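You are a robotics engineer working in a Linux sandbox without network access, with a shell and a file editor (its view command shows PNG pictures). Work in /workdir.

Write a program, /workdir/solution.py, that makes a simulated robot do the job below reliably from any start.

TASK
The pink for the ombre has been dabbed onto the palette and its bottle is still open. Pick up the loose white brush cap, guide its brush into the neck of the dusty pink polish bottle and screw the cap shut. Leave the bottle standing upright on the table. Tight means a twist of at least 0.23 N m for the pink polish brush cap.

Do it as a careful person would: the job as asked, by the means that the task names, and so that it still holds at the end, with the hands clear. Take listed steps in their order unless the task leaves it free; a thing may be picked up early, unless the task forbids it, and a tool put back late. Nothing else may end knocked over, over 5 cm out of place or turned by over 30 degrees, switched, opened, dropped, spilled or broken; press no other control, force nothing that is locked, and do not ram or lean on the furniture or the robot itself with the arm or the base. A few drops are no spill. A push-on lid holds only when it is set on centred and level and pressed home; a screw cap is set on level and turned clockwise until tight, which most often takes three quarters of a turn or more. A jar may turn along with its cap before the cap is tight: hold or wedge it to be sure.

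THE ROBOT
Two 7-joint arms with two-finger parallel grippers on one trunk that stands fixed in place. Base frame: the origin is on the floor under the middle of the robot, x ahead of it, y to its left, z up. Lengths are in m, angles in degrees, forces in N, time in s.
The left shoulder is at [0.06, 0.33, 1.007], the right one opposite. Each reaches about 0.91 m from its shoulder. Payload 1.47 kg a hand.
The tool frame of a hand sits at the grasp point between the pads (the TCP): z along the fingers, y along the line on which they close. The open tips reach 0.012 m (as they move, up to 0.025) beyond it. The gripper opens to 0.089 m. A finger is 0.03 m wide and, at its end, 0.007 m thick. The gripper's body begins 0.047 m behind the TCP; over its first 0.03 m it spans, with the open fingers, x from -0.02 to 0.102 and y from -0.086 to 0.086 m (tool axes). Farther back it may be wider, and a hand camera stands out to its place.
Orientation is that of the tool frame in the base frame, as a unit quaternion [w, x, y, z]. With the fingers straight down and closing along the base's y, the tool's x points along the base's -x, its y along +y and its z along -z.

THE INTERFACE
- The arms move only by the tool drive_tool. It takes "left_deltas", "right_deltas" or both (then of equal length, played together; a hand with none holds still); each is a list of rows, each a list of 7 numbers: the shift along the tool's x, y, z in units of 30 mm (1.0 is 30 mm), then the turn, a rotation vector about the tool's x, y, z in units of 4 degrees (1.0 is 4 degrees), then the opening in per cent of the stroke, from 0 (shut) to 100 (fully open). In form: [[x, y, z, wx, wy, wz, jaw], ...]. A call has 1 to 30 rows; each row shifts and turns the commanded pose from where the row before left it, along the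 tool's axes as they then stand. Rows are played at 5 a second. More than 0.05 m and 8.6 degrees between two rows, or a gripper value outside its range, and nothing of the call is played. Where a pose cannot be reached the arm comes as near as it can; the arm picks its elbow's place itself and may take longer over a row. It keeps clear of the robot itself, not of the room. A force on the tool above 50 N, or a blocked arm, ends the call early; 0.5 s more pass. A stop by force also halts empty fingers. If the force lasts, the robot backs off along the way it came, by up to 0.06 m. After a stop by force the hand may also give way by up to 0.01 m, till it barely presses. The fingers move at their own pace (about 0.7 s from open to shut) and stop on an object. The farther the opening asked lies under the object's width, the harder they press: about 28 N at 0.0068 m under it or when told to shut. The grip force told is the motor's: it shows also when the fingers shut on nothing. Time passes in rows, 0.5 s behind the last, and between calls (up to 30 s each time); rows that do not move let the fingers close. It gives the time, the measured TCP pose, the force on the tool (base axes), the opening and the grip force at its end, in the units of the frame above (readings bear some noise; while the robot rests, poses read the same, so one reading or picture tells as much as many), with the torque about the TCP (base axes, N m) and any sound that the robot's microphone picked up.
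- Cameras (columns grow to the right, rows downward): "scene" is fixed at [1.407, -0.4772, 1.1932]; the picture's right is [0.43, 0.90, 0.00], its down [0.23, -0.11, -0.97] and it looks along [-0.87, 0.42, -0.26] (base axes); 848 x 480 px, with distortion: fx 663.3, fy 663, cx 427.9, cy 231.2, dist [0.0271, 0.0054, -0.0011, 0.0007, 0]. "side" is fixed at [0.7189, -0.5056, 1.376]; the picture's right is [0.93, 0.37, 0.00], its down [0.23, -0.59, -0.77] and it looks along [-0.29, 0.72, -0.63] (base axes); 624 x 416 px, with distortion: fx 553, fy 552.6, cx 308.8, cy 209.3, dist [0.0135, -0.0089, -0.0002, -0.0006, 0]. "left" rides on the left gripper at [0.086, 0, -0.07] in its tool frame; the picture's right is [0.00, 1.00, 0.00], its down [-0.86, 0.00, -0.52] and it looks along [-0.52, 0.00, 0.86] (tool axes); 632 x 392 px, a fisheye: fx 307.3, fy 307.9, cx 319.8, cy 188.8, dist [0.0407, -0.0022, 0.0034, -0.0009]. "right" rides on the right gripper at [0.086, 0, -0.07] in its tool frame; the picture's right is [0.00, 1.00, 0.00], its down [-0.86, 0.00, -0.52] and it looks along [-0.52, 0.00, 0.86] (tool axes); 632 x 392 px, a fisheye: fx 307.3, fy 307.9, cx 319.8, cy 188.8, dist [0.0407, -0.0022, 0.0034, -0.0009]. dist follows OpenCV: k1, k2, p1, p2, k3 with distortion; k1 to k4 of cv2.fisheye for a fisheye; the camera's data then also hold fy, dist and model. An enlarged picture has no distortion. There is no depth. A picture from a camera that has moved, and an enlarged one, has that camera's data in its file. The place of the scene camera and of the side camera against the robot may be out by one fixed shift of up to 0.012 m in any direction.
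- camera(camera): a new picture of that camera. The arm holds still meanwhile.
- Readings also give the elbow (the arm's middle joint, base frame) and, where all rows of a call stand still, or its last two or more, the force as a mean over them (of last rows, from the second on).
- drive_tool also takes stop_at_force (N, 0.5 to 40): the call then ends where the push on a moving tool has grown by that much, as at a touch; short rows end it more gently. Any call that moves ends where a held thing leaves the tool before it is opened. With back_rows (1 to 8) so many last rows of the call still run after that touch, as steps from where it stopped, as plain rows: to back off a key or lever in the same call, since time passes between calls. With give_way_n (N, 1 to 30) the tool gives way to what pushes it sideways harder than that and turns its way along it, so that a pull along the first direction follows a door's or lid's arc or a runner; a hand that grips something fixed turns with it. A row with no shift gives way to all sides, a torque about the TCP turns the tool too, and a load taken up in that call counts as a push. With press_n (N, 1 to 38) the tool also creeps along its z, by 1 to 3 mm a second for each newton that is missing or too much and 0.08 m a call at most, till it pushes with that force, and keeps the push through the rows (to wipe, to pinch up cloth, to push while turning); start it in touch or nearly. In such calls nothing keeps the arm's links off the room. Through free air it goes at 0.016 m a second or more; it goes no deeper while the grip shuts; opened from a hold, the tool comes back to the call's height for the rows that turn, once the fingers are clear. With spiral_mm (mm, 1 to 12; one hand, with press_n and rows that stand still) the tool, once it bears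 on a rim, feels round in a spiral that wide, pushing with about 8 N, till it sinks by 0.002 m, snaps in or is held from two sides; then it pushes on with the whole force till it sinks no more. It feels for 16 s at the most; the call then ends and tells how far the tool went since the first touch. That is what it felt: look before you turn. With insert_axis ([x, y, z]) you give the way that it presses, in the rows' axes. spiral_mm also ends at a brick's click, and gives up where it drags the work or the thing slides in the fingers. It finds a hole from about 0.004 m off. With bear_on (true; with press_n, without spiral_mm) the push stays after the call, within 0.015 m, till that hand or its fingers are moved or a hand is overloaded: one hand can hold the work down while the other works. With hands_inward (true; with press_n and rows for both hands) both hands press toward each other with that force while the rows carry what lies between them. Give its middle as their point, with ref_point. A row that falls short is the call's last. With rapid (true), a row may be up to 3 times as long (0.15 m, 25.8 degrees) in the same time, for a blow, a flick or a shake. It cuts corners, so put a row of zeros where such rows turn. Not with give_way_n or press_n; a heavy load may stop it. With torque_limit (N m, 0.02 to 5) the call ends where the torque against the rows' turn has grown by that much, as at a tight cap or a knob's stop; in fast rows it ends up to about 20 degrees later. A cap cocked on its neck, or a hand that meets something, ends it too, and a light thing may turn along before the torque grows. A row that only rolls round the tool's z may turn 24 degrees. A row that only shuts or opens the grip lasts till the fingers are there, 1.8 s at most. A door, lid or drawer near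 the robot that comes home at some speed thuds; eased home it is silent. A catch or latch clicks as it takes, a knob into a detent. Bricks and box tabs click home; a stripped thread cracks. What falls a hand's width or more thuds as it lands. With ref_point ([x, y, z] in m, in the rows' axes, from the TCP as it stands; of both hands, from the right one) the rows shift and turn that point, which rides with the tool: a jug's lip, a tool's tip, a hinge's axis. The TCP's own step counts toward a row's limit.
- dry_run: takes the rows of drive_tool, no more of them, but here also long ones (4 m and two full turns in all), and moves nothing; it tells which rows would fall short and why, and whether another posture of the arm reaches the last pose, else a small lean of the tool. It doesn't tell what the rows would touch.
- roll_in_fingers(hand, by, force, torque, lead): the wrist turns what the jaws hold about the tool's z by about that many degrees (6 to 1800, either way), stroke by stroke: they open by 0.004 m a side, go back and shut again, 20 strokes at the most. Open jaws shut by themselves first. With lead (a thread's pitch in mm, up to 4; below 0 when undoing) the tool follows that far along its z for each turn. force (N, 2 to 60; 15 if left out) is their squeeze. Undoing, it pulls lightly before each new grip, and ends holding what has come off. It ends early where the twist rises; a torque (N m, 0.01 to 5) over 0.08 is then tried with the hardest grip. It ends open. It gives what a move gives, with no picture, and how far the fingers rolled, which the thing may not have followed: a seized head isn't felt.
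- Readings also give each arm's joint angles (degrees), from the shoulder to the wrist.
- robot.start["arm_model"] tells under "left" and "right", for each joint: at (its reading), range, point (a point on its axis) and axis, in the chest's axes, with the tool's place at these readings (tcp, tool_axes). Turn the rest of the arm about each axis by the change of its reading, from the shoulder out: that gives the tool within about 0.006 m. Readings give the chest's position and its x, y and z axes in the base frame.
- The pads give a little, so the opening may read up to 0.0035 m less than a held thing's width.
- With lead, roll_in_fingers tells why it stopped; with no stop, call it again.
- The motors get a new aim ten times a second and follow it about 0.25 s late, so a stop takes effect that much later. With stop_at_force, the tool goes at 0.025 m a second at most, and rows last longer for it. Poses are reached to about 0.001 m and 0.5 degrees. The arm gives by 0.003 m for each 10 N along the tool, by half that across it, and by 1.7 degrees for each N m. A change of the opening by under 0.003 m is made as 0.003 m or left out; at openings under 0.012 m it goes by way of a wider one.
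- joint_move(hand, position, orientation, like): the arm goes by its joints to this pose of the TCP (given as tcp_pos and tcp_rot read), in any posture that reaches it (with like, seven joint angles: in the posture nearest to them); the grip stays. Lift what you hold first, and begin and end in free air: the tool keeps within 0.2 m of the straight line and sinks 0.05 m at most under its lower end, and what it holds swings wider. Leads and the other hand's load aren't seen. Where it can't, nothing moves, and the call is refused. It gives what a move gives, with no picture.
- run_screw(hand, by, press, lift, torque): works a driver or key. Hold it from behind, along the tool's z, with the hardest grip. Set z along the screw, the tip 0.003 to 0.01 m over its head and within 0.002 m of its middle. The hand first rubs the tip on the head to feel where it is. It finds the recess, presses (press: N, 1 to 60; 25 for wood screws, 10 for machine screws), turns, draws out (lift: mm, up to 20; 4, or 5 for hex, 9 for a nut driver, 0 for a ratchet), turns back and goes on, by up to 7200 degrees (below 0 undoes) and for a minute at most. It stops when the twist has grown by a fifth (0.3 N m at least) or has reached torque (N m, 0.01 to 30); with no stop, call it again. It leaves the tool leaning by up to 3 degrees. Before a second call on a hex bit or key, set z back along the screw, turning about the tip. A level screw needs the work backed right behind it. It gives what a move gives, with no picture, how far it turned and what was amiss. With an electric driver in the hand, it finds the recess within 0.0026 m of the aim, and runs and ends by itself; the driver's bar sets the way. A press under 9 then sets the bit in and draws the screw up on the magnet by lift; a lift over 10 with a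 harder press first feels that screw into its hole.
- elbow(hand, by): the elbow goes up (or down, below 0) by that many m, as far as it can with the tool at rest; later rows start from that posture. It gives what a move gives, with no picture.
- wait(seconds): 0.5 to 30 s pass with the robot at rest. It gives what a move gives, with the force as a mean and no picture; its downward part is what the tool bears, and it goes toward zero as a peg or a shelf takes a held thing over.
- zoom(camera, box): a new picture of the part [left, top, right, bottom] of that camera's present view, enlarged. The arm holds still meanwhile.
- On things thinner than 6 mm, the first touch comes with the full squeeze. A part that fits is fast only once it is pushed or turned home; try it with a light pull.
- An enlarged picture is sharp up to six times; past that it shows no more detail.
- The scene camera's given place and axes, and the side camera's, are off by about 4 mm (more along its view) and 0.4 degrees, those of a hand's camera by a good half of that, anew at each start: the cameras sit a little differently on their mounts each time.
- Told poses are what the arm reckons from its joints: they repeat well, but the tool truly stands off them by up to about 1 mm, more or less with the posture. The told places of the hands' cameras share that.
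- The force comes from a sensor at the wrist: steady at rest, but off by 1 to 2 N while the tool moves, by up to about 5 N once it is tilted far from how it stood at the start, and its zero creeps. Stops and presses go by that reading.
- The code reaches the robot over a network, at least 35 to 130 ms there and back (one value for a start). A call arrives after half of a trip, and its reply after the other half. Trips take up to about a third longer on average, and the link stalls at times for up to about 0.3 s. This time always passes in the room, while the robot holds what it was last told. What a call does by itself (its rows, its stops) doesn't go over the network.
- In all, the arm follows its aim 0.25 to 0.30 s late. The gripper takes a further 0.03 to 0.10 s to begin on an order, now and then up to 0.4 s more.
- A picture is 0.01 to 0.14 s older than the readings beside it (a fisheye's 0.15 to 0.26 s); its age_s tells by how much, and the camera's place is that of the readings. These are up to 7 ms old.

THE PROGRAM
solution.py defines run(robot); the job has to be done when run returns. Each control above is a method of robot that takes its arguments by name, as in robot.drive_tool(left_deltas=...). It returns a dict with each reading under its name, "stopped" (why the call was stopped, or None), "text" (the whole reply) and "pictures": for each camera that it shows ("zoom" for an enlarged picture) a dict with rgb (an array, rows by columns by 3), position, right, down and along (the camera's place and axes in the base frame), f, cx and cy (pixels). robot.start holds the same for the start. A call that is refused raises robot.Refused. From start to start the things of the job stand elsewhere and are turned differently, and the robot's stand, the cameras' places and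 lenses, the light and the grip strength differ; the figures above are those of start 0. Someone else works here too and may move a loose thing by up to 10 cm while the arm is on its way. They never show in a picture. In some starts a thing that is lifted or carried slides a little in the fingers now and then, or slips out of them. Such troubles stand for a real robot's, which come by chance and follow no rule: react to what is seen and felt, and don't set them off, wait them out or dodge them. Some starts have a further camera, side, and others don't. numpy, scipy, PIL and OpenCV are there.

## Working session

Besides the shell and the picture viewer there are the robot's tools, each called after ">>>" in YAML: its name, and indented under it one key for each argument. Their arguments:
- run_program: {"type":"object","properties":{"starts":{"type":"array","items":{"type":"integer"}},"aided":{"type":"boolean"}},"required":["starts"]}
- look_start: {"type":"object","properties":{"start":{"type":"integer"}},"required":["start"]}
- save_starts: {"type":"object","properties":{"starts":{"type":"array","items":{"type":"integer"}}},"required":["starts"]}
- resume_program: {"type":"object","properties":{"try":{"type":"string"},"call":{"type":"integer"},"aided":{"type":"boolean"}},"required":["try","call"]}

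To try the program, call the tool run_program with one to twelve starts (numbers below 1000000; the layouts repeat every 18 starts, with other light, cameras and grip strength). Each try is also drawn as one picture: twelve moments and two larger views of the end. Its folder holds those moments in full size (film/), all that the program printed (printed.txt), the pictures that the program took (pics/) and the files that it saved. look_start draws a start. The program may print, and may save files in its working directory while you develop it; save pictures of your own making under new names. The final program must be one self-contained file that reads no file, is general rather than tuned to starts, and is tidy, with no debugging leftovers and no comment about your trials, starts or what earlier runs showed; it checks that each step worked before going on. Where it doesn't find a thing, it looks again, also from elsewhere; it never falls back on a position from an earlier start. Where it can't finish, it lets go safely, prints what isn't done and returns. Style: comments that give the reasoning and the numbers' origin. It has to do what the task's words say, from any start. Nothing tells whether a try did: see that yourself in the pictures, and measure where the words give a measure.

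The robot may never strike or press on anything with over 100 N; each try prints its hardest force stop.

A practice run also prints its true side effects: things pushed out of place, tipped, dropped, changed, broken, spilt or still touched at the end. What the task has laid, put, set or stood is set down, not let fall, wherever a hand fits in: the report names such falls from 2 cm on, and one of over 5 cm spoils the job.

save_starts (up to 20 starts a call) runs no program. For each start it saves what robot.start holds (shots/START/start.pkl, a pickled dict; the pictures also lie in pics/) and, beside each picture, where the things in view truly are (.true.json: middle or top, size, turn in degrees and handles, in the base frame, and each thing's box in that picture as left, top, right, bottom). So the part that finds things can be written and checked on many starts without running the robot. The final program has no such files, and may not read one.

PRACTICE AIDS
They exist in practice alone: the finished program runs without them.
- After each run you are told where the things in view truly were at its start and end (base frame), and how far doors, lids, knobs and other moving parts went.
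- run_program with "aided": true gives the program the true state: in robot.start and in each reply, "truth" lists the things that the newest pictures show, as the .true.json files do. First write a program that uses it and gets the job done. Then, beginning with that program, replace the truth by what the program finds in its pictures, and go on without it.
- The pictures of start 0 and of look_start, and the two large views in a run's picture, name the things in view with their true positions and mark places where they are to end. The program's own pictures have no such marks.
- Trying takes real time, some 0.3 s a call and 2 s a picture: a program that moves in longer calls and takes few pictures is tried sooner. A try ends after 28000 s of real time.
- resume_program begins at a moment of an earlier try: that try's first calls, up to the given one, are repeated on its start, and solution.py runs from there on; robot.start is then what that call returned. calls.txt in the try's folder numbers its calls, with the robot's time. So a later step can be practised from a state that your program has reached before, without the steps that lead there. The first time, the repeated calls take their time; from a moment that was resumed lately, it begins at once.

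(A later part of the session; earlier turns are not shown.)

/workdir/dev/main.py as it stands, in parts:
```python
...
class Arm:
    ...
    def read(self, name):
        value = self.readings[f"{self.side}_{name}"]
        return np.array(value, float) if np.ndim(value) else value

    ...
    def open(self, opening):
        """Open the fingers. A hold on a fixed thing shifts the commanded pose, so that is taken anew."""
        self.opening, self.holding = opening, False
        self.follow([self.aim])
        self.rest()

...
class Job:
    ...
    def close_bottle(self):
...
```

```bash
cd /workdir && sed -n 800,1160p dev/main.py; cat dev/mk.sh; cat dev/wrap.py; cat dev/sum.py
```

```text
            return Grasp(self.right, heading, PICK_DIP)
        return None

    def laying_place(self):
        """A place to the bottle's right, at which the cap is easily taken and far from the table's edge."""
        return np.array([WORK_SPOT[0] + 0.015, min(self.foot[1], self.work_place()[1]) - 0.15, self.table])

    def laying_poses(self, grasp, final):
        """From over the cap, turning in two halves to the final heading, to over the laying place."""
        start, end = self.cap_middle(), self.laying_place()
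        return [self.grasp_pose(start + part * (end - start), grasp.heading + part * (final - grasp.heading),
                                grasp.dip, (1 - part) * grasp.lean, above=0.07) for part in (0, 0.5, 1)]

    def laying_grasps(self):
        """Grasps of either hand that bring the cap to the laying place, each with its final heading.

        Best are those from straight above that can also turn the brush to the left. Failing
        that the cap is only brought nearer, and turned in the next round. A lean of 14 degrees
        gives 5 cm more reach and still has the pads 4 mm past the cap's middle; a skew of 25
        gives another 6 cm. Both bring the wrist nearer to the shoulder.
        """
        middle = self.cap_middle()
        for (lean, skew), turning, dip, arm, sense in product(((0, 0), (14, 0), (14, 25)), (True, False),
                                                              (90, 70, 55, 40), (self.right, self.left), (1, -1)):
            slant = wrapped(heading_of(sense * self.cap[1]) - arm.bearing(middle))
            lean, skew = -np.sign(slant) * lean, -np.clip(slant, -skew, skew)
            grasp = Grasp(arm, arm.bearing(middle) + slant + skew, dip, sense, lean, skew)
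            final = 90 * sense if turning else grasp.heading
            if abs(slant) <= 100 and arm.reaches(self.grasp_pose(middle, grasp.heading, dip, lean),
                                                 *self.laying_poses(grasp, final)):
                yield grasp, final

    def lay_cap_handy(self, failures):
        """Bring an awkwardly lying cap to the laying place, brush to the left. Tells whether it was moved."""
        if flat_distance(self.cap_middle(), self.foot) < 0.075:  # no room for the fingers' links
            y = self.cap_middle()[1]  # along the table's edge, never toward it
            self.hold_bottle(np.array([self.foot[0], y + np.copysign(0.1, self.foot[1] + 0.01 - y)]))
        self.leave_bottle()
        self.park(self.left)
        self.park(self.right)
        choices = [choice for _, choice in zip(range(failures + 1), self.laying_grasps())]
        if not choices:
            raise Trouble("the brush cap lies out of reach")
        grasp, final = choices[-1]
        taken = self.grab_cap(grasp)
        if taken:
            for pose in self.laying_poses(grasp, final):
                grasp.arm.go(*pose, step=0.02, turn=6)
            self.set_down(grasp.arm)
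            way = grasp.sense * level(final)
            self.cap = self.laying_place() + CAP_RADIUS * UP + self.CAP_GRIP * way, way
        self.park(grasp.arm)
        return taken

    def set_down(self, arm):
        """Lower what a hand holds till it touches, let go and raise the hand."""
        for _ in range(2):  # the force reads a little off in motion, so the first stop may be false
            if arm.pose[0][2] > self.table + 0.032:  # at rest, any grasp has the TCP under that
                arm.feel(np.append(arm.aim[0][:2], self.table + 0.02))
        arm.open(arm.read("gripper_width") + 0.0125)
        arm.shift(0.1 * UP)

    def take_cap(self):
        """Get the cap into the right hand with its brush hanging down, and the bottle into the left."""
        right, failures = self.right, 0
        for _ in range(10):
            self.cap = self.cap or self.search_cap()
            grasp = self.hanging_grasp()
            if failures >= 2 or grasp is None:
                failures = 0 if self.lay_cap_handy(failures // 2) else failures + 1
                continue
            self.hold_bottle()
            if not self.grab_cap(grasp):
                failures += 1
                continue
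            position, rotation = right.pose
            way = level(heading_of(rotation[:, 2]))
            self.brush = (self.cap_middle() + self.CAP_GRIP * way - position) @ rotation * [1, 0, 1], way @ rotation
            right.shift(0.035 * UP, step=0.012)
            self.roll_hand(camera_up=False)
            return
        raise Trouble("the right hand did not get hold of the cap")

    def roll_hand(self, camera_up):
        """Roll the right hand by half a turn, in the sense its last joint allows.

        It stays so low that brush and gripper clear the table by 25 mm: a cap that falls rolls on.
        """
        place = self.laying_place()
        self.right.go(place + 0.07 * UP, attitude(90, 45) @ turned(UP, 90))
        self.right.go(place + 0.1 * UP, attitude(90, PICK_DIP if camera_up else HANG_DIP, camera_up))

    def lay_cap_back(self):
        """Lay the hanging cap on the table."""
        right = self.right
        right.go(np.append(self.laying_place()[:2], right.aim[0][2]), attitude(90, HANG_DIP, camera_up=False))
        self.roll_hand(camera_up=True)
        right.go(*self.grasp_pose(self.laying_place(), 90, PICK_DIP, above=0.07))
        self.set_down(right)
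        self.cap, self.cap_hint = None, self.laying_place()

    # ---- into the bottle

    def stroke_heading(self):
        return self.right.bearing(self.foot) + STROKE_FROM

    def aim_heading(self):
        """The hand cameras' lines of sight cross at 40 degrees, so between them they see any miss."""
        return self.hold_heading(self.foot) + 140

    def hanging_pose(self, tip, heading):
        """The right hand's pose that has the brush hang straight down with its tip at a point."""
        rotation = attitude(heading, HANG_DIP, camera_up=False)
        rotation = Rotation.align_vectors([-UP], [rotation @ self.brush[1]])[0].as_matrix() @ rotation
        return tip - rotation @ self.brush[0], rotation

    def look_at_brush(self):
        """See the brush with both hand cameras; a second, wider look allows for a slide in the fingers."""
        self.right.follow([self.right.aim])  # after a fast move the arm creeps on by half a millimetre
        position, rotation = self.right.pose
        tip, way = position + rotation @ self.brush[0], rotation @ self.brush[1]
        for wider in (0.0, 0.02):
            left_view = self.left.look_at(tip - 0.005 * way, 0.02 + wider)
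            right_view = self.right.look_at((tip + self.foot + 0.052 * UP) / 2, 0.036 + wider)
            by_left, by_right = held_brush_in(left_view, tip, way), held_brush_in(right_view, tip, way)
            if by_left and by_right:
                return Look(position, rotation, left_view.position, by_left, right_view.position, by_right,
                            neck_in(right_view, self.foot))
        return None

    def aim_brush(self, mouth_seen):
        """Measure the brush's place in the fingers; gives the mouth as the right arm reckons it, or None.

        The first look has the brush well clear of the bottle. The second, from another heading,
        shows how the cameras sit. The last has it right over the mouth, where that matters
        least, yet so high that neither camera sees pink before pink.
        """
        looks, mouth = [], mouth_seen
        for heading, beyond in ((self.aim_heading(), 0.02), (self.stroke_heading(), 0.02), (self.aim_heading(), 0)):
            tip = mouth + beyond * level(self.hold_heading(self.foot)) + 0.02 * UP
            self.right.go(*self.hanging_pose(tip, heading))
            looks.append(self.look_at_brush())
            if looks[-1] is None:
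                return None
            tip, way, mouth, misfit = reckon(looks, mouth_seen, *self.brush, self.table)
            if misfit > 4:  # the cap moved between the looks, or one of them saw something else
                return None
            self.brush = tip, way
            if self.brush_askew():
                return None
        return mouth

    def brush_askew(self):
        """The hand makes up for a lean in its fingers, but at 15 degrees its camera would near the table."""
        return -UP @ attitude(0, HANG_DIP, camera_up=False) @ self.brush[1] < np.cos(np.radians(13))

    def set_cap_on(self, mouth):
        """Lower the brush through the mouth and the cap down the neck. Tells whether it is on the thread."""
        right = self.right
        position, rotation = self.hanging_pose(mouth + 0.005 * UP, self.aim_heading())
        right.go(position, rotation, step=0.006)
        right.settle(position)

        def rim_depth():
            return position[2] - right.pose[0][2] - 0.005 - CAP_RIM

        self.on_neck = True
        if not right.feel(right.aim[0] - (0.005 + CAP_RIM - 0.003) * UP, force=3):
            right.settle(np.append(position[:2], right.pose[0][2]))
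            # The thread begins 7 mm down the neck, so by 16 mm the cap has to bear on something.
            if right.feel(right.aim[0] - 0.019 * UP, step=0.001):
                touch = rim_depth()
                # The bore has half a millimetre of play, so the rim may bear on the lip: feel it in.
                right.follow([right.aim] * 3, press_n=5, spiral_mm=2.5, insert_axis=[*map(float, -UP @ right.aim[1])])
                right.aim = right.pose
                print("rim depth", touch, rim_depth())
                if rim_depth() - min(touch, 0) > 0.0045:
                    return True
        return not self.draw_brush_out(position[2] + 0.015)

    def draw_brush_out(self, height):
        """Raise the right hand to a height. Tells whether it got there; if not, the thread holds the cap."""
        self.on_neck = self.right.feel(np.append(self.right.aim[0][:2], height), force=5)
        if self.on_neck:  # the pull has lifted the bottle a little, so stand it down again
            self.right.open(self.CAP_OPENING)
            self.left.open(self.HOLD_OPENING)
            self.left.go(*self.hold_pose(self.foot), step=0.004)
            if not self.left.shut(BOTTLE_WIDTH):
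                raise Trouble("the left hand lost the bottle")
        return not self.on_neck

    def take_cap_from_neck(self):
        """Take hold of a cap that sits loose in the bottle. Tells whether it was there."""
        right = self.right
        right.open(0.05)  # it may lean
        position, rotation = self.stroke_pose(self.foot)
        right.go(position + 0.02 * UP - 0.05 * rotation[:, 2], rotation)
        right.go(position + 0.004 * UP - 0.04 * rotation[:, 2])
        if not right.feel(position + 0.004 * UP) and right.shut(2 * CAP_RADIUS):
            position, rotation = right.pose
            self.brush = (self.foot + (RIM_HEIGHT + 0.004 - CAP_RIM) * UP - position) @ rotation, -UP @ rotation
            return True
        self.leave_cap()
        return False

    def insert_brush(self, mouth_seen):
        """With the brush hanging: aim it and set the cap on. Gives a point of the thread's axis, or None."""
        for _ in range(4):
            mouth = self.aim_brush(mouth_seen)
            if mouth is not None and self.set_cap_on(mouth):
                return mouth
            if self.brush_askew():
                break
        self.lay_cap_back()  # to take it anew
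        return None

    # ---- turning

    def stroke_pose(self, axis):
        """Where a stroke begins. The cap's axis crosses the fingers' middle line 6 mm behind their
        tips and 19 mm over its rim: that puts 18 mm of it between the pads, and their low corners
        some 7 mm over the left hand's fingers."""
        rotation = attitude(self.stroke_heading(), HANG_DIP, camera_up=False)
        point = np.append(axis[:2], self.table + RIM_HEIGHT + 0.019)
        return point - rotation[:, 2] * (tip_reach(2 * CAP_RADIUS) - 0.006), rotation

    def twist(self):
        """The clockwise twist on the bottle, with the sensor's zero error still in it."""
        return -self.left.twist_about(self.foot)

    def grip_for_stroke(self, axis):
        """Let go of the cap, swing back and grip it again. Gives the sensor's zero, read meanwhile."""
        right = self.right
        position, rotation = self.stroke_pose(axis)
        right.open(self.CAP_OPENING)
        zeros = [self.twist()]
        back = wrapped(self.stroke_heading() - heading_of(right.aim[1][:, 2]))
        right.swing(axis, back, rise=position[2] - right.aim[0][2], turn=8)
        zeros.append(self.twist())
        right.rest()
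        zeros.append(self.twist())
        right.go(position, rotation, step=0.004)
        zeros.append(self.twist())
        if not right.shut(2 * CAP_RADIUS):
            raise Slipped("the cap is no longer on the bottle")
        return np.mean(zeros)

    def stroke(self, axis, at_seat):
        """One clockwise stroke. Gives its turn, its last twist and whether that ended it."""
        zero, turn, twists = self.grip_for_stroke(axis), 0, []
        while turn < STROKE_FROM - STROKE_TO:
            # At the seat the twist grows by 0.014 N m a degree, so even a long step can't overshoot.
            step = min(3 if at_seat else 12, STROKE_FROM - STROKE_TO - turn)
            self.right.swing(axis, -step, rise=-PITCH * step / 360)
            turn += step
            twists.append(self.twist() - zero)
            print("twist", turn, round(twists[-1], 3), self.left.read("ft_force"), self.right.read("ft_force"))
            at_seat = at_seat or twists[-1] > SEAT_TWIST
            # Under a weak grip the pads slip short of the aim; a mean of six readings needs less margin.
            if twists[-1] > TWIST_AIM or sum(twists[-6:]) / 6 > TIGHT + 0.03:
                return turn, twists[-1], True
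        return turn, twists[-1], False

    def screw_cap(self, axis):
        """Turn the cap till it is tight, and again from a fresh grip to be sure. Tells whether it got so."""
        limit, twist, firm_strokes = self.screwed + THREAD + 300, 0.0, 0
        while firm_strokes < 2 and self.screwed < limit:
            turn, twist, firm = self.stroke(axis, at_seat=twist > SEAT_TWIST)
            self.screwed += turn
            firm_strokes = firm_strokes + 1 if firm else 0
        print("total", self.screwed, twist, firm_strokes)
        if self.screwed < 270:  # three quarters of a turn, the least that a cap takes
            raise Trouble("the cap jammed at the start of its thread and is not shut")
        return firm_strokes == 2

    def leave_cap(self):
        right = self.right
        right.open(0.045)
        self.on_neck = False
        right.shift(-0.05 * right.aim[1][:, 2], step=0.01)
        right.go(self.laying_place() + 0.16 * UP, attitude(90, HANG_DIP, camera_up=False))

    # ---- all of it

    def put_cap_on(self):
        """From wherever the cap is, bring it onto the thread. Gives a point of that one's axis, or None."""
        self.hold_bottle()
        if self.right.camera_down and self.find_mouth() is None and self.take_cap_from_neck():
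            if not self.draw_brush_out(self.right.aim[0][2] + 0.06):
                return self.foot
            self.right.shift(0.025 * level(self.hold_heading(self.foot)))
        else:
            self.take_cap()
        mouth_seen = self.find_mouth()
        return self.insert_brush(self.foot + BOTTLE_HEIGHT * UP if mouth_seen is None else mouth_seen)

    def recover(self):
        """After the cap has slipped away: note where that was, and draw the empty hand back."""
        holder = min((self.left, self.right), key=lambda arm: arm.read("gripper_width"))
        self.cap, self.cap_hint, self.on_neck = None, np.append(holder.pose[0][:2], self.table), False
        holder.opening = self.CAP_OPENING
        holder.shift(-0.08 * holder.aim[1][:, 2])

    def close_bottle(self):
        for _ in range(6):
            try:
                axis = self.put_cap_on()
                if axis is not None:
                    self.capped = self.screw_cap(axis)
                    self.leave_cap()
                    if self.capped:
                        return
            except Slipped:
                self.recover()
        raise Trouble("the cap could not be screwed on")

    def do(self):
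        self.foot = bottle_in_any([View(picture) for picture in self.robot.start["pictures"].values()])
        self.park(self.left)
        self.take_bottle()
        home = self.foot
        self.close_bottle()
        self.hold_bottle(home)
        self.leave_bottle()
        if self.see_bottle(0.06) is None:
            self.foot = self.search_bottle()
            self.left.go(*self.hold_pose(self.foot, back=0.09, above=0.13))
            if self.see_bottle(0.13) is None:
                raise Trouble("the closed bottle was not seen standing on the table")

    def let_go(self):
        """After trouble: set down whatever is held and draw the hands back, each step as far as it goes."""
        quietly = suppress(Trouble, self.robot.Refused)
        with quietly:
            if self.on_neck:
                self.leave_cap()
            elif self.right.holding and self.right.camera_down:
                self.lay_cap_back()
        for arm in (self.right, self.left):
            with quietly:
                if arm.holding:
                    self.set_down(arm)
            with quietly:
                if self.foot is not None and arm.pose[0][2] < self.foot[2] + 0.1:
                    arm.open(max(arm.opening, self.CAP_OPENING))
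                    arm.shift(0.1 * UP)


def run(robot):
    job = Job(robot)
    try:
        job.do()
    except (Trouble, robot.Refused) as trouble:
        job.let_go()
        print("Not done:", trouble)
    else:
        print("Done: the cap is tight and the bottle stands upright.")
cd /workdir; cat dev/main.py dev/wrap.py > solution.py; python3 -m py_compile solution.py


# ======== dev logging only
import functools, sys
np.set_printoptions(suppress=True,precision=4,linewidth=200)
_T={}; _log=[]
def _note(*a):
    with open('dev.log','a') as f: print(*a,file=f)
_print=print
def print(*a,**k):
    if 'file' in k: return _print(*a,**k)
    _note('PRINT',*a)
    if str(a[0]).startswith(('Not','Done')): _print(*a)
def _truth():
    return ' '.join(f"{k.split()[-1]}={_T[k]['centre']} yaw {_T[k].get('yaw')} tilt {_T[k].get('tilt')}" for k in ('pink polish bottle','pink polish brush cap') if k in _T)
class _R:
    def __init__(s,r): s.r=r; s.start=r.start; s.Refused=r.Refused; s.n=0; s.see(r.start)
    def see(s,d):
        for t in d.get('truth',[]) or []: _T[t['name']]=t
    def __getattr__(s,k):
        def f(**kw):
            d=getattr(s.r,k)(**kw); s.n+=(k!='dry_run'); s.see(d)
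            if k=='drive_tool':
                h='left' if 'left_deltas' in kw else 'right'
                extra=[l for l in d['text'].split('\n') if not l.startswith(('left','right','chest','t:'))]
                _note(f"  #{s.n} t={d['t']} {h} n={len(kw[h+'_deltas'])} p={d[h+'_tcp_pos']} F={d[h+'_ft_force']} w={d[h+'_gripper_width']} g={d[h+'_grasp_force']} q={np.round(d[h+'_joint angles']).astype(int)}",*extra)
            elif k in('zoom','camera'): _note(f"  #{s.n} {k} {kw.get('camera')} {_truth()}")
            else: _note(f"  #{s.n} {k} {d['text'][:200]!r}")
            return d
        return f
def _w(name):
    g=globals()[name]
    @functools.wraps(g)
    def f(*a,**k):
        r=g(*a,**k); _note(name,'->',r)
        if name=='reckon':
            import pickle; _log.append(([tuple(l) for l in a[0]],*a[1:])); pickle.dump(_log,open('looks.pkl','wb'))
        return r
    globals()[name]=f
for _n in ('bottle_in_any','mouth_in','neck_in','lying_cap_in','held_brush_in','reckon'): _w(_n)
def _wm(name):
    g=getattr(Job,name)
    def f(s,*a,**k):
        _note('>',name,*[(x.arm.side,*x[1:]) if isinstance(x,Grasp) else getattr(x,'side',x) for x in a])
        try: r=g(s,*a,**k)
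        except Trouble as e: _note('<',name,'TROUBLE',e); raise
        _note('<',name,'' if name=='look_at_brush' else r,'foot',s.foot); return r
    setattr(Job,name,f)
for _n,_v in list(vars(Job).items()):
    if callable(_v) and not isinstance(_v,staticmethod) and not _n.startswith('_') and not _n.endswith('_pose') and _n not in ('hold_heading','stroke_heading','aim_heading','twist','brush_askew','cap_middle','laying_place','laying_poses','work_place','foot_in_hand','twists','lookouts','laying_grasps'): _wm(_n)
_run=run
def run(robot): _run(_R(robot))
import sys,glob,re,numpy as np
for run in sorted(glob.glob(f'/workdir/runs/{sys.argv[1]}*')):
    try: log=open(run+'/dev.log').read()
    except FileNotFoundError: print(run,'no log'); continue
    n=lambda k: len(re.findall(r'^> '+k+r'\b',log,re.M))
    t=re.findall(r't=([\d.]+)',log)[-1]
    depth=[(round(float(a)*1000,1),round(float(b)*1000,1)) for a,b in re.findall(r'PRINT rim depth (\S+) (\S+)',log)]
    went=[np.round(np.array(eval(x))*1000,1).tolist() for x in re.findall(r'first touch: (\[.*?\])',log)]
    tw=re.findall(r'PRINT twist (\S+) (\S+) \[(.*?)\] \[(.*?)\]',log)
    F=np.array([[float(v) for v in x[2].split()] for x in tw]) if tw else np.zeros((1,3))
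    T=np.array([float(x[1]) for x in tw]) if tw else np.zeros(1)
    mis=[round(float(x),1) for x in re.findall(r'reckon.*float64\((.*?)\)',log)]
    g=[float(x) for x in re.findall(r'g=([\d.]+)',log)]
    print(run[14:],f't={t} g={np.median([x for x in g if x>10] or [0]):.0f}',' '.join(f'{k}={n(k)}' for k in ('take_bottle','straddle','search_bottle','carry_bottle','search_cap','grab_cap','lay_cap_handy','aim_brush','set_cap_on','draw_brush_out','take_cap_from_neck','lay_cap_back','recover','screw_cap') if n(k)>(k in('take_bottle','straddle','search_cap','grab_cap','aim_brush','set_cap_on','screw_cap'))))
    print('    misfit',mis,'depth',depth,'went',went,'Frange',np.round(np.ptp(F,axis=0),1),'early max',round(T[:30].max(),2),'peak',T.max(),re.findall(r'PRINT total (.*)',log),re.findall(r'PRINT (Not.*)',log),re.findall(r'TROUBLE (.*)',log)[:1])
```

```bash
cd /workdir && python3 - <<'E'
s=open('dev/main.py').read()
a='''    def close_bottle(self):
        for _ in range(6):'''
b='''    def close_bottle(self):
        for _ in range(12):  # each slip of the cap costs a round'''
assert a in s
open('dev/main.py','w').write(s.replace(a,b))
E
sh dev/mk.sh; ls runs | tail -5
```

```text
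040_start119
040_start120
040_start123
040_start206
040_start25
```

>>> run_program:
  starts: [124,125,126,127,128,129,130,131,132,133,134,135]

```text
start 124: the program ran to its end; ended at 220 s after 178 calls; force stops 0; side effects: none; picture: runs/041_start124/film.png
truly, at the start (base frame, m): pink polish bottle middle [0.612, -0.051, 0.787], turned -53.0 degrees
truly, at the end (base frame, m): pink polish bottle middle [0.61, -0.051, 0.787], turned -49.0 degrees; pink polish brush cap middle [0.61, -0.051, 0.803], turned -3.0 degrees; ombre sponge middle [0.82, -0.175, 0.768]; acrylic palette middle [0.85, -0.046, 0.764], turned -82.0 degrees; filter drawer middle [0.908, -0.37, 0.802], slid to -0.0 (shut 0.0, open 0.132); pleated filter middle [0.923, -0.37, 0.806], turned -90.0 degrees; top gel brush cap middle [0.975, -0.155, 0.803], turned -82.0 degrees; red nail tip middle [0.825, 0.244, 0.79], turned -170.0 degrees; top gel bottle middle [0.975, -0.155, 0.787], turned -82.0 degrees; tip stand middle [0.83, 0.245, 0.775], turned -170.0 degrees; dust collector middle [0.935, -0.37, 0.793], turned -90.0 degrees; purple gel nail tip middle [0.819, -0.524, 0.79], turned 170.0 degrees; tip stand middle [0.825, -0.525, 0.775], turned 170.0 degrees; base gel brush cap middle [1.025, -0.085, 0.803], turned -102.0 degrees; dotting tool middle [0.773, 0.39, 0.764], turned 179.0 degrees; bare nail tip middle [0.895, 0.25, 0.79], turned 175.0 degrees
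truly, parts that move: long timer button slides from 0 (shut) to 3 (open) mm: -0 at the start, -0 to -0 on the way, -0 at the end; filter drawer slides from 0 (shut) to 132 (open) mm: -0 at the start, -0 to -0 on the way, -0 at the end; pump dish slides from 0 (shut) to 6 (open) mm: -0 at the start, -0 to -0 on the way, -0 at the end
Done: the cap is tight and the bottle stands upright.

start 125: the program ran to its end; ended at 201 s after 180 calls; force stops 0; side effects: none; picture: runs/041_start125/film.png
truly, at the start (base frame, m): pink polish bottle middle [0.555, 0.033, 0.787], turned 107.0 degrees; pink polish brush cap middle [0.71, -0.215, 0.772], turned 90.0 degrees; red nail tip middle [0.775, 0.194, 0.79], turned -170.0 degrees; tip stand middle [0.78, 0.195, 0.775], turned -170.0 degrees; dotting tool middle [0.723, 0.34, 0.764], turned 179.0 degrees; ombre sponge middle [0.77, -0.225, 0.768]; liner brush middle [0.74, 0.345, 0.764], turned -178.0 degrees
truly, at the end (base frame, m): pink polish bottle middle [0.556, 0.034, 0.787], turned 103.0 degrees; pink polish brush cap middle [0.556, 0.034, 0.803], turned -5.0 degrees; acrylic palette middle [0.8, -0.096, 0.764], turned -82.0 degrees; ombre sponge middle [0.77, -0.225, 0.768]; top gel brush cap middle [0.925, -0.205, 0.803], turned -82.0 degrees; top gel bottle middle [0.925, -0.205, 0.787], turned -82.0 degrees; red nail tip middle [0.775, 0.194, 0.79], turned -170.0 degrees; base gel brush cap middle [0.975, -0.135, 0.803], turned -102.0 degrees; dotting tool middle [0.723, 0.34, 0.764], turned 179.0 degrees; bare nail tip middle [0.962, -0.033, 0.801], turned 175.0 degrees; tip stand middle [0.78, 0.195, 0.775], turned -170.0 degrees; base gel bottle middle [0.975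, -0.135, 0.787], turned -102.0 degrees; bare nail tip middle [0.962, 0.001, 0.801], turned -177.0 degrees; tip stand middle [0.968, -0.033, 0.785], turned 175.0 degrees; liner brush middle [0.74, 0.345, 0.764], turned -178.0 degrees; tip stand middle [0.968, 0.001, 0.785], turned -177.0 degrees
truly, parts that move: medium timer button slides from 0 (shut) to 3 (open) mm: -0 at the start, -0 to -0 on the way, -0 at the end; short timer button slides from 0 (shut) to 3 (open) mm: -0 at the start, -0 to -0 on the way, -0 at the end; dryer button slides from 0 (shut) to 3 (open) mm: -0 at the start, -0 to -0 on the way, -0 at the end; filter drawer slides from 0 (shut) to 132 (open) mm: -0 at the start, -0 to -0 on the way, -0 at the end; pump dish slides from 0 (shut) to 6 (open) mm: -0 at the start, -0 to -0 on the way, -0 at the end
Done: the cap is tight and the bottle stands upright.

start 126: the program ran to its end; ended at 210 s after 182 calls; force stops 0; side effects: none; picture: runs/041_start126/film.png
truly, at the start (base frame, m): pink polish bottle middle [0.561, 0.102, 0.787], turned 25.0 degrees
truly, at the end (base frame, m): pink polish bottle middle [0.56, 0.102, 0.787], turned 27.0 degrees; pink polish brush cap middle [0.56, 0.102, 0.803], turned 8.0 degrees; acrylic palette middle [0.8, -0.046, 0.764], turned -82.0 degrees; ombre sponge middle [0.77, -0.175, 0.768]; top gel bottle middle [0.925, -0.155, 0.787], turned -82.0 degrees; red nail tip middle [0.775, 0.244, 0.79], turned -170.0 degrees; bare nail tip middle [0.962, 0.017, 0.801], turned 175.0 degrees; dotting tool middle [0.722, 0.39, 0.764], turned 179.0 degrees; bare nail tip middle [0.962, 0.051, 0.801], turned -177.0 degrees; tip stand middle [0.968, 0.017, 0.785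], turned 175.0 degrees; tip stand middle [0.78, 0.245, 0.775], turned -170.0 degrees; base gel bottle middle [0.975, -0.085, 0.787], turned -102.0 degrees; tip stand middle [0.968, 0.051, 0.785], turned -177.0 degrees; bare nail tip middle [0.962, 0.085, 0.801], turned -179.0 degrees; liner brush middle [0.74, 0.395, 0.764], turned -178.0 degrees; tip stand middle [0.968, 0.085, 0.785], turned -179.0 degrees
truly, parts that move: long timer button slides from 0 (shut) to 3 (open) mm: -0 at the start, -0 to -0 on the way, -0 at the end; medium timer button slides from 0 (shut) to 3 (open) mm: -0 at the start, -0 to -0 on the way, -0 at the end; short timer button slides from 0 (shut) to 3 (open) mm: -0 at the start, -0 to -0 on the way, -0 at the end; filter drawer slides from 0 (shut) to 132 (open) mm: -0 at the start, -0 to -0 on the way, -0 at the end; pump dish slides from 0 (shut) to 6 (open) mm: -0 at the start, -0 to -0 on the way, -0 at the end
Done: the cap is tight and the bottle stands upright.

start 127: the program ran to its end; ended at 235 s after 200 calls; force stops 0; side effects: none; picture: runs/041_start127/film.png
truly, at the start (base frame, m): pink polish bottle middle [0.674, 0.062, 0.787], turned 91.0 degrees
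truly, at the end (base frame, m): pink polish bottle middle [0.678, 0.065, 0.787], turned 90.0 degrees; pink polish brush cap middle [0.678, 0.065, 0.803], turned 5.0 degrees; ombre sponge middle [0.77, -0.175, 0.768]; acrylic palette middle [0.8, -0.046, 0.764], turned -82.0 degrees; red nail tip middle [0.775, 0.244, 0.79], turned -170.0 degrees; tip stand middle [0.78, 0.245, 0.775], turned -170.0 degrees; top gel brush cap middle [0.925, -0.155, 0.803], turned -82.0 degrees; dotting tool middle [0.722, 0.39, 0.764], turned 179.0 degrees; bare nail tip middle [0.844, 0.25, 0.79], turned 175.0 degrees; top gel bottle middle [0.925, -0.155, 0.787], turned -82.0 degrees; liner brush middle [0.74, 0.395, 0.764], turned -178.0 degrees; tip stand middle [0.85, 0.25, 0.775], turned 175.0 degrees; base gel brush cap middle [0.975, -0.085, 0.803], turned -102.0 degrees; filter drawer middle [0.858, -0.37, 0.802], slid to -0.0 (shut 0.0, open 0.132); base gel bottle middle [0.975, -0.085, 0.787], turned -102.0 degrees; pump head middle [0.985, -0.205, 0.807], turned -90.0 degrees
truly, parts that move: medium timer button slides from 0 (shut) to 3 (open) mm: -0 at the start, -0 to -0 on the way, -0 at the end; short timer button slides from 0 (shut) to 3 (open) mm: -0 at the start, -0 to -0 on the way, -0 at the end; dryer fan turns from 0 (shut) to 360 (open) degrees: 0 at the start, 0 to 0 on the way, 0 at the end; filter drawer slides from 0 (shut) to 132 (open) mm: -0 at the start, -0 to -0 on the way, -0 at the end; pump dish slides from 0 (shut) to 6 (open) mm: -0 at the start, -0 to -0 on the way, -0 at the end
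Done: the cap is tight and the bottle stands upright.

start 128: the program ran to its end; ended at 236 s after 197 calls; force stops 0; side effects: none; picture: runs/041_start128/film.png
truly, at the start (base frame, m): pink polish bottle middle [0.809, 0.013, 0.787], turned 57.0 degrees; pink polish brush cap middle [0.66, -0.215, 0.772], turned 90.0 degrees; ombre sponge middle [0.72, -0.225, 0.768]; filter drawer middle [0.808, -0.42, 0.802], slid to -0.0 (shut 0.0, open 0.132); pleated filter middle [0.823, -0.42, 0.806], turned -90.0 degrees; collector fan middle [0.824, -0.42, 0.782], turned to 0.0 degrees (shut 0.0, open 360.0); acrylic palette middle [0.75, -0.096, 0.764], turned -82.0 degrees; top gel brush cap middle [0.875, -0.205, 0.803], turned -82.0 degrees; dust collector middle [0.835, -0.42, 0.793], turned -90.0 degrees; top gel bottle middle [0.875, -0.205, 0.787], turned -82.0 degrees; purple gel nail tip middle [0.719, -0.574, 0.79], turned 170.0 degrees; pump dish middle [0.935, -0.255, 0.856], slid to -0.0 (shut 0.0, open 0.006); pump head middle [0.935, -0.255, 0.807], turned -90.0 degrees; tip stand middle [0.725, -0.575, 0.775], turned 170.0 degrees; lamp arm middle [0.93, -0.369, 1.167], turned to 0.0 degrees (shut 0.0, open 70.0); collector switch middle [0.905, -0.464, 0.83], slid to 0.0 (shut 0.0, open 0.016)
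truly, at the end (base frame, m): pink polish bottle middle [0.805, 0.009, 0.787], turned 58.0 degrees; red nail tip middle [0.725, 0.194, 0.79], turned -170.0 degrees; tip stand middle [0.73, 0.195, 0.775], turned -170.0 degrees; acrylic palette middle [0.75, -0.096, 0.764], turned -82.0 degrees; bare nail tip middle [0.795, 0.2, 0.79], turned 175.0 degrees; ombre sponge middle [0.72, -0.225, 0.768]; tip stand middle [0.8, 0.2, 0.775], turned 175.0 degrees; pink polish brush cap middle [0.805, 0.009, 0.803], turned 9.0 degrees; gel pot lid middle [0.9, 0.19, 0.785], turned -80.0 degrees; long timer button middle [0.89, 0.31, 0.865], slid to -0.0 (shut 0.0, open 0.003); ombre nail tip middle [0.913, 0.102, 0.801], turned -176.0 degrees; top gel brush cap middle [0.875, -0.205, 0.803], turned -82.0 degrees; sweater gel pot middle [0.9, 0.19, 0.774], turned -80.0 degrees; dotting tool middle [0.673, 0.34, 0.764], turned 179.0 degrees; bare nail tip middle [0.912, 0.069, 0.801], turned 178.0 degrees; liner brush middle [0.69, 0.345, 0.764], turned -178.0 degrees
truly, parts that move: filter drawer slides from 0 (shut) to 132 (open) mm: -0 at the start, -0 to -0 on the way, -0 at the end; collector fan turns from 0 (shut) to 360 (open) degrees: 0 at the start, 0 to 0 on the way, 0 at the end; pump dish slides from 0 (shut) to 6 (open) mm: -0 at the start, -0 to -0 on the way, -0 at the end; lamp arm turns from 0 (shut) to 70 (open) degrees: 0 at the start, 0 to 0 on the way, 0 at the end; collector switch slides from 0 (shut) to 16 (open) mm: 0 at the start, 0 to 0 on the way, 0 at the end; long timer button slides from 0 (shut) to 3 (open) mm: -0 at the start, -0 to -0 on the way, -0 at the end; medium timer button slides from 0 (shut) to 3 (open) mm: -0 at the start, -0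 to -0 on the way, -0 at the end
Done: the cap is tight and the bottle stands upright.

start 129: the program ran to its end; ended at 370 s after 328 calls; force stops 0; side effects: none; picture: runs/041_start129/film.png
truly, at the start (base frame, m): pink polish bottle middle [0.695, 0.074, 0.787], turned -100.0 degrees; red nail tip middle [0.775, 0.294, 0.79], turned -170.0 degrees; tip stand middle [0.78, 0.295, 0.775], turned -170.0 degrees; dotting tool middle [0.723, 0.44, 0.764], turned 179.0 degrees; liner brush middle [0.74, 0.445, 0.764], turned -178.0 degrees; bare nail tip middle [0.845, 0.3, 0.79], turned 175.0 degrees; tip stand middle [0.85, 0.3, 0.775], turned 175.0 degrees; acrylic palette middle [0.8, 0.004, 0.764], turned -82.0 degrees
truly, at the end (base frame, m): pink polish bottle middle [0.625, 0.039, 0.787], turned -112.0 degrees; red nail tip middle [0.775, 0.294, 0.79], turned -170.0 degrees; dotting tool middle [0.723, 0.44, 0.764], turned 179.0 degrees; tip stand middle [0.78, 0.295, 0.775], turned -170.0 degrees; liner brush middle [0.74, 0.445, 0.764], turned -178.0 degrees; pink polish brush cap middle [0.646, -0.093, 0.793], turned 2.0 degrees; purple gel nail tip middle [0.769, -0.474, 0.79], turned 170.0 degrees; tip stand middle [0.775, -0.475, 0.775], turned 170.0 degrees; bare nail tip middle [0.845, 0.3, 0.79], turned 175.0 degrees; filter drawer middle [0.858, -0.32, 0.802], slid to -0.0 (shut 0.0, open 0.132); ombre sponge middle [0.77, -0.125, 0.768]; pleated filter middle [0.873, -0.32, 0.806], turned -90.0 degrees; tip stand middle [0.85, 0.3, 0.775], turned 175.0 degrees; collector fan middle [0.874, -0.32, 0.782], turned to 0.0 degrees (shut 0.0, open 360.0); buffing block middle [0.78, -0.545, 0.772], turned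 -6.0 degrees; dust collector middle [0.885, -0.32, 0.793], turned -90.0 degrees
truly, parts that move: medium timer button slides from 0 (shut) to 3 (open) mm: -0 at the start, -0 to -0 on the way, -0 at the end; short timer button slides from 0 (shut) to 3 (open) mm: -0 at the start, -0 to -0 on the way, -0 at the end; filter drawer slides from 0 (shut) to 132 (open) mm: -0 at the start, -0 to -0 on the way, -0 at the end; collector switch slides from 0 (shut) to 16 (open) mm: 0 at the start, 0 to 0 on the way, 0 at the end; pump dish slides from 0 (shut) to 6 (open) mm: -0 at the start, -0 to -0 on the way, -0 at the end; sanding band turns from 0 (shut) to 360 (open) degrees: -0 at the start, -0 to -0 on the way, -0 at the end; file switch slides from 0 (shut) to 12 (open) mm: -0 at the start, -0 to -0 on the way, -0 at the end; collector fan turns from 0 (shut) to 360 (open) degrees: 0 at the start, 0 to 0 on the way, 0 at the end
Not done: the right hand did not get hold of the cap

start 130: the program ran to its end; ended at 225 s after 179 calls; force stops 0; side effects: none; picture: runs/041_start130/film.png
truly, at the start (base frame, m): pink polish bottle middle [0.586, 0.058, 0.787], turned 162.0 degrees; pink polish brush cap middle [0.76, -0.165, 0.772], turned 90.0 degrees; ombre sponge middle [0.82, -0.175, 0.768]
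truly, at the end (base frame, m): pink polish bottle middle [0.587, 0.059, 0.787], turned 163.0 degrees; pink polish brush cap middle [0.587, 0.059, 0.803], turned 3.0 degrees; ombre sponge middle [0.82, -0.175, 0.768]; acrylic palette middle [0.85, -0.046, 0.764], turned -82.0 degrees; red nail tip middle [0.825, 0.244, 0.79], turned -170.0 degrees; tip stand middle [0.83, 0.245, 0.775], turned -170.0 degrees; dotting tool middle [0.773, 0.39, 0.764], turned 179.0 degrees; base gel brush cap middle [1.025, -0.085, 0.803], turned -102.0 degrees; filter drawer middle [0.908, -0.37, 0.802], slid to -0.0 (shut 0.0, open 0.132); liner brush middle [0.79, 0.395, 0.764], turned -178.0 degrees; bare nail tip middle [1.012, 0.017, 0.801], turned 175.0 degrees; base gel bottle middle [1.025, -0.085, 0.787], turned -102.0 degrees; pleated filter middle [0.923, -0.37, 0.806], turned -90.0 degrees; tip stand middle [1.018, 0.017, 0.785], turned 175.0 degrees; bare nail tip middle [1.012, 0.051, 0.801], turned -177.0 degrees; tip stand middle [1.018, 0.051, 0.785], turned -177.0 degrees
truly, parts that move: long timer button slides from 0 (shut) to 3 (open) mm: -0 at the start, -0 to -0 on the way, -0 at the end; filter drawer slides from 0 (shut) to 132 (open) mm: -0 at the start, -0 to -0 on the way, -0 at the end
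Done: the cap is tight and the bottle stands upright.

start 131: the program ran to its end; ended at 215 s after 183 calls; force stops 0; side effects: none; picture: runs/041_start131/film.png
truly, at the start (base frame, m): pink polish bottle middle [0.543, 0.081, 0.787], turned 145.0 degrees; pink polish brush cap middle [0.71, -0.115, 0.772], turned 90.0 degrees; ombre sponge middle [0.77, -0.125, 0.768]
truly, at the end (base frame, m): pink polish bottle middle [0.544, 0.081, 0.787], turned 141.0 degrees; ombre sponge middle [0.77, -0.125, 0.768]; pink polish brush cap middle [0.544, 0.081, 0.803], turned 0.0 degrees; acrylic palette middle [0.8, 0.004, 0.764], turned -82.0 degrees; top gel brush cap middle [0.925, -0.105, 0.803], turned -82.0 degrees; top gel bottle middle [0.925, -0.105, 0.787], turned -82.0 degrees; base gel brush cap middle [0.975, -0.035, 0.803], turned -102.0 degrees; filter drawer middle [0.858, -0.32, 0.802], slid to -0.0 (shut 0.0, open 0.132); pleated filter middle [0.873, -0.32, 0.806], turned -90.0 degrees; base gel bottle middle [0.975, -0.035, 0.787], turned -102.0 degrees; bare nail tip middle [0.963, 0.067, 0.801], turned 175.0 degrees; red nail tip middle [0.775, 0.294, 0.79], turned -170.0 degrees; tip stand middle [0.968, 0.067, 0.785], turned 175.0 degrees; bare nail tip middle [0.962, 0.101, 0.801], turned -177.0 degrees; tip stand middle [0.78, 0.295, 0.775], turned -170.0 degrees; dust collector middle [0.885, -0.32, 0.793], turned -90.0 degrees
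truly, parts that move: long timer button slides from 0 (shut) to 3 (open) mm: -0 at the start, -0 to -0 on the way, -0 at the end; medium timer button slides from 0 (shut) to 3 (open) mm: -0 at the start, -0 to -0 on the way, -0 at the end; short timer button slides from 0 (shut) to 3 (open) mm: -0 at the start, -0 to -0 on the way, -0 at the end; filter drawer slides from 0 (shut) to 132 (open) mm: -0 at the start, -0 to -0 on the way, -0 at the end; collector switch slides from 0 (shut) to 16 (open) mm: 0 at the start, 0 to 0 on the way, 0 at the end; pump dish slides from 0 (shut) to 6 (open) mm: -0 at the start, -0 to -0 on the way, -0 at the end
Done: the cap is tight and the bottle stands upright.

start 132: the program ran to its end; ended at 256 s after 209 calls; force stops 0; side effects: none; picture: runs/041_start132/film.png
truly, at the start (base frame, m): pink polish bottle middle [0.77, 0.193, 0.787], turned -104.0 degrees; pink polish brush cap middle [0.71, -0.115, 0.772], turned 90.0 degrees
truly, at the end (base frame, m): pink polish bottle middle [0.769, 0.19, 0.787], turned -98.0 degrees; ombre sponge middle [0.77, -0.125, 0.768]; red nail tip middle [0.775, 0.294, 0.79], turned -170.0 degrees; pink polish brush cap middle [0.769, 0.19, 0.803], turned 22.0 degrees; tip stand middle [0.78, 0.295, 0.775], turned -170.0 degrees; dotting tool middle [0.723, 0.44, 0.764], turned 179.0 degrees; acrylic palette middle [0.8, 0.004, 0.764], turned -82.0 degrees; liner brush middle [0.74, 0.445, 0.764], turned -178.0 degrees; bare nail tip middle [0.845, 0.3, 0.79], turned 175.0 degrees; tip stand middle [0.85, 0.3, 0.775], turned 175.0 degrees; top gel brush cap middle [0.925, -0.105, 0.803], turned -82.0 degrees; top gel bottle middle [0.925,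 -0.105, 0.787], turned -82.0 degrees; filter drawer middle [0.858, -0.32, 0.802], slid to -0.0 (shut 0.0, open 0.132); pleated filter middle [0.873, -0.32, 0.806], turned -90.0 degrees; long timer button middle [0.94, 0.41, 0.865], slid to -0.0 (shut 0.0, open 0.003); pump dish middle [0.985, -0.155, 0.856], slid to -0.0 (shut 0.0, open 0.006)
truly, parts that move: long timer button slides from 0 (shut) to 3 (open) mm: -0 at the start, -0 to -0 on the way, -0 at the end; medium timer button slides from 0 (shut) to 3 (open) mm: -0 at the start, -0 to -0 on the way, -0 at the end; short timer button slides from 0 (shut) to 3 (open) mm: -0 at the start, -0 to -0 on the way, -0 at the end; filter drawer slides from 0 (shut) to 132 (open) mm: -0 at the start, -0 to -0 on the way, -0 at the end; pump dish slides from 0 (shut) to 6 (open) mm: -0 at the start, -0 to -0 on the way, -0 at the end
Done: the cap is tight and the bottle stands upright.

start 133: the program ran to its end; ended at 220 s after 197 calls; force stops 0; side effects: none; picture: runs/041_start133/film.png
truly, at the start (base frame, m): pink polish bottle middle [0.687, 0.221, 0.787], turned -64.0 degrees; dotting tool middle [0.772, 0.39, 0.764], turned 179.0 degrees; liner brush middle [0.79, 0.395, 0.764], turned -178.0 degrees; red nail tip middle [0.825, 0.244, 0.79], turned -170.0 degrees; tip stand middle [0.83, 0.245, 0.775], turned -170.0 degrees
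truly, at the end (base frame, m): pink polish bottle middle [0.687, 0.221, 0.787], turned -61.0 degrees; pink polish brush cap middle [0.687, 0.221, 0.803], turned 22.0 degrees; ombre sponge middle [0.82, -0.175, 0.768]; acrylic palette middle [0.85, -0.046, 0.764], turned -82.0 degrees; dotting tool middle [0.772, 0.39, 0.764], turned 179.0 degrees; liner brush middle [0.79, 0.395, 0.764], turned -178.0 degrees; red nail tip middle [0.825, 0.244, 0.79], turned -170.0 degrees; tip stand middle [0.83, 0.245, 0.775], turned -170.0 degrees; top gel brush cap middle [0.975, -0.155, 0.803], turned -82.0 degrees; top gel bottle middle [0.975, -0.155, 0.787], turned -82.0 degrees; bare nail tip middle [0.894, 0.25, 0.79], turned 175.0 degrees; filter drawer middle [0.908, -0.37, 0.802], slid to -0.0 (shut 0.0, open 0.132); base gel brush cap middle [1.025, -0.085, 0.803], turned -102.0 degrees; pleated filter middle [0.923, -0.37, 0.806], turned -90.0 degrees; tip stand middle [0.9, 0.25, 0.775], turned 175.0 degrees; pump dish middle [1.035, -0.205, 0.856], slid to -0.0 (shut 0.0, open 0.006)
truly, parts that move: filter drawer slides from 0 (shut) to 132 (open) mm: -0 at the start, -0 to -0 on the way, -0 at the end; pump dish slides from 0 (shut) to 6 (open) mm: -0 at the start, -0 to -0 on the way, -0 at the end
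Done: the cap is tight and the bottle stands upright.

start 134: the program ran to its end; ended at 368 s after 305 calls; force stops 0; side effects: none; picture: runs/041_start134/film.png
truly, at the start (base frame, m): pink polish bottle middle [0.569, -0.006, 0.787], turned -25.0 degrees; pink polish brush cap middle [0.71, -0.165, 0.772], turned 90.0 degrees
truly, at the end (base frame, m): pink polish bottle middle [0.56, -0.012, 0.787], turned -27.0 degrees; ombre sponge middle [0.77, -0.175, 0.768]; pink polish brush cap middle [0.56, -0.012, 0.803], turned -65.0 degrees; acrylic palette middle [0.8, -0.046, 0.764], turned -82.0 degrees; top gel brush cap middle [0.925, -0.155, 0.803], turned -82.0 degrees; top gel bottle middle [0.925, -0.155, 0.787], turned -82.0 degrees; filter drawer middle [0.858, -0.37, 0.802], slid to -0.0 (shut 0.0, open 0.132); pleated filter middle [0.873, -0.37, 0.806], turned -90.0 degrees; pump dish middle [0.985, -0.205, 0.856], slid to -0.0 (shut 0.0, open 0.006); red nail tip middle [0.775, 0.244, 0.79], turned -170.0 degrees; pump head middle [0.985, -0.205, 0.807], turned -90.0 degrees; base gel brush cap middle [0.975, -0.085, 0.803], turned -102.0 degrees; dust collector middle [0.885, -0.37, 0.793], turned -90.0 degrees; tip stand middle [0.78, 0.245, 0.775], turned -170.0 degrees; remover pump bottle middle [0.985, -0.205, 0.802], turned -90.0 degrees; base gel bottle middle [0.975, -0.085, 0.787], turned -102.0 degrees
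truly, parts that move: long timer button slides from 0 (shut) to 3 (open) mm: -0 at the start, -0 to -0 on the way, -0 at the end; medium timer button slides from 0 (shut) to 3 (open) mm: -0 at the start, -0 to -0 on the way, -0 at the end; short timer button slides from 0 (shut) to 3 (open) mm: -0 at the start, -0 to -0 on the way, -0 at the end; dryer fan turns from 0 (shut) to 360 (open) degrees: 0 at the start, 0 to 0 on the way, 0 at the end; filter drawer slides from 0 (shut) to 132 (open) mm: -0 at the start, -0 to -0 on the way, -0 at the end; pump dish slides from 0 (shut) to 6 (open) mm: -0 at the start, -0 to -0 on the way, -0 at the end
Done: the cap is tight and the bottle stands upright.

start 135: the program ran to its end; ended at 212 s after 180 calls; force stops 0; side effects: none; picture: runs/041_start135/film.png
truly, at the start (base frame, m): pink polish bottle middle [0.535, -0.07, 0.787], turned -163.0 degrees; pink polish brush cap middle [0.66, -0.165, 0.772], turned 90.0 degrees
truly, at the end (base frame, m): pink polish bottle middle [0.534, -0.07, 0.787], turned -162.0 degrees; ombre sponge middle [0.72, -0.175, 0.768]; pink polish brush cap middle [0.534, -0.07, 0.803], turned -11.0 degrees; filter drawer middle [0.808, -0.37, 0.802], slid to -0.0 (shut 0.0, open 0.132); acrylic palette middle [0.75, -0.046, 0.764], turned -82.0 degrees; pleated filter middle [0.823, -0.37, 0.806], turned -90.0 degrees; top gel brush cap middle [0.875, -0.155, 0.803], turned -82.0 degrees; top gel bottle middle [0.875, -0.155, 0.787], turned -82.0 degrees; dust collector middle [0.835, -0.37, 0.793], turned -90.0 degrees; pump dish middle [0.935, -0.205, 0.856], slid to -0.0 (shut 0.0, open 0.006); pump head middle [0.935, -0.205, 0.807],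 turned -90.0 degrees; remover pump bottle middle [0.935, -0.205, 0.802], turned -90.0 degrees; base gel brush cap middle [0.925, -0.085, 0.803], turned -102.0 degrees; red nail tip middle [0.725, 0.244, 0.79], turned -170.0 degrees; purple gel nail tip middle [0.719, -0.524, 0.79], turned 170.0 degrees; base gel bottle middle [0.925, -0.085, 0.787], turned -102.0 degrees
truly, parts that move: long timer button slides from 0 (shut) to 3 (open) mm: -0 at the start, -0 to -0 on the way, -0 at the end; medium timer button slides from 0 (shut) to 3 (open) mm: -0 at the start, -0 to -0 on the way, -0 at the end; short timer button slides from 0 (shut) to 3 (open) mm: -0 at the start, -0 to -0 on the way, -0 at the end; dryer fan turns from 0 (shut) to 360 (open) degrees: 0 at the start, 0 to 0 on the way, 0 at the end; curing lamp tray slides from 0 (shut) to 125 (open) mm: 0 at the start, 0 to 0 on the way, 0 at the end; filter drawer slides from 0 (shut) to 132 (open) mm: -0 at the start, -0 to -0 on the way, -0 at the end; pump dish slides from 0 (shut) to 6 (open) mm: -0 at the start, -0 to -0 on the way, -0 at the end
Done: the cap is tight and the bottle stands upright.
```

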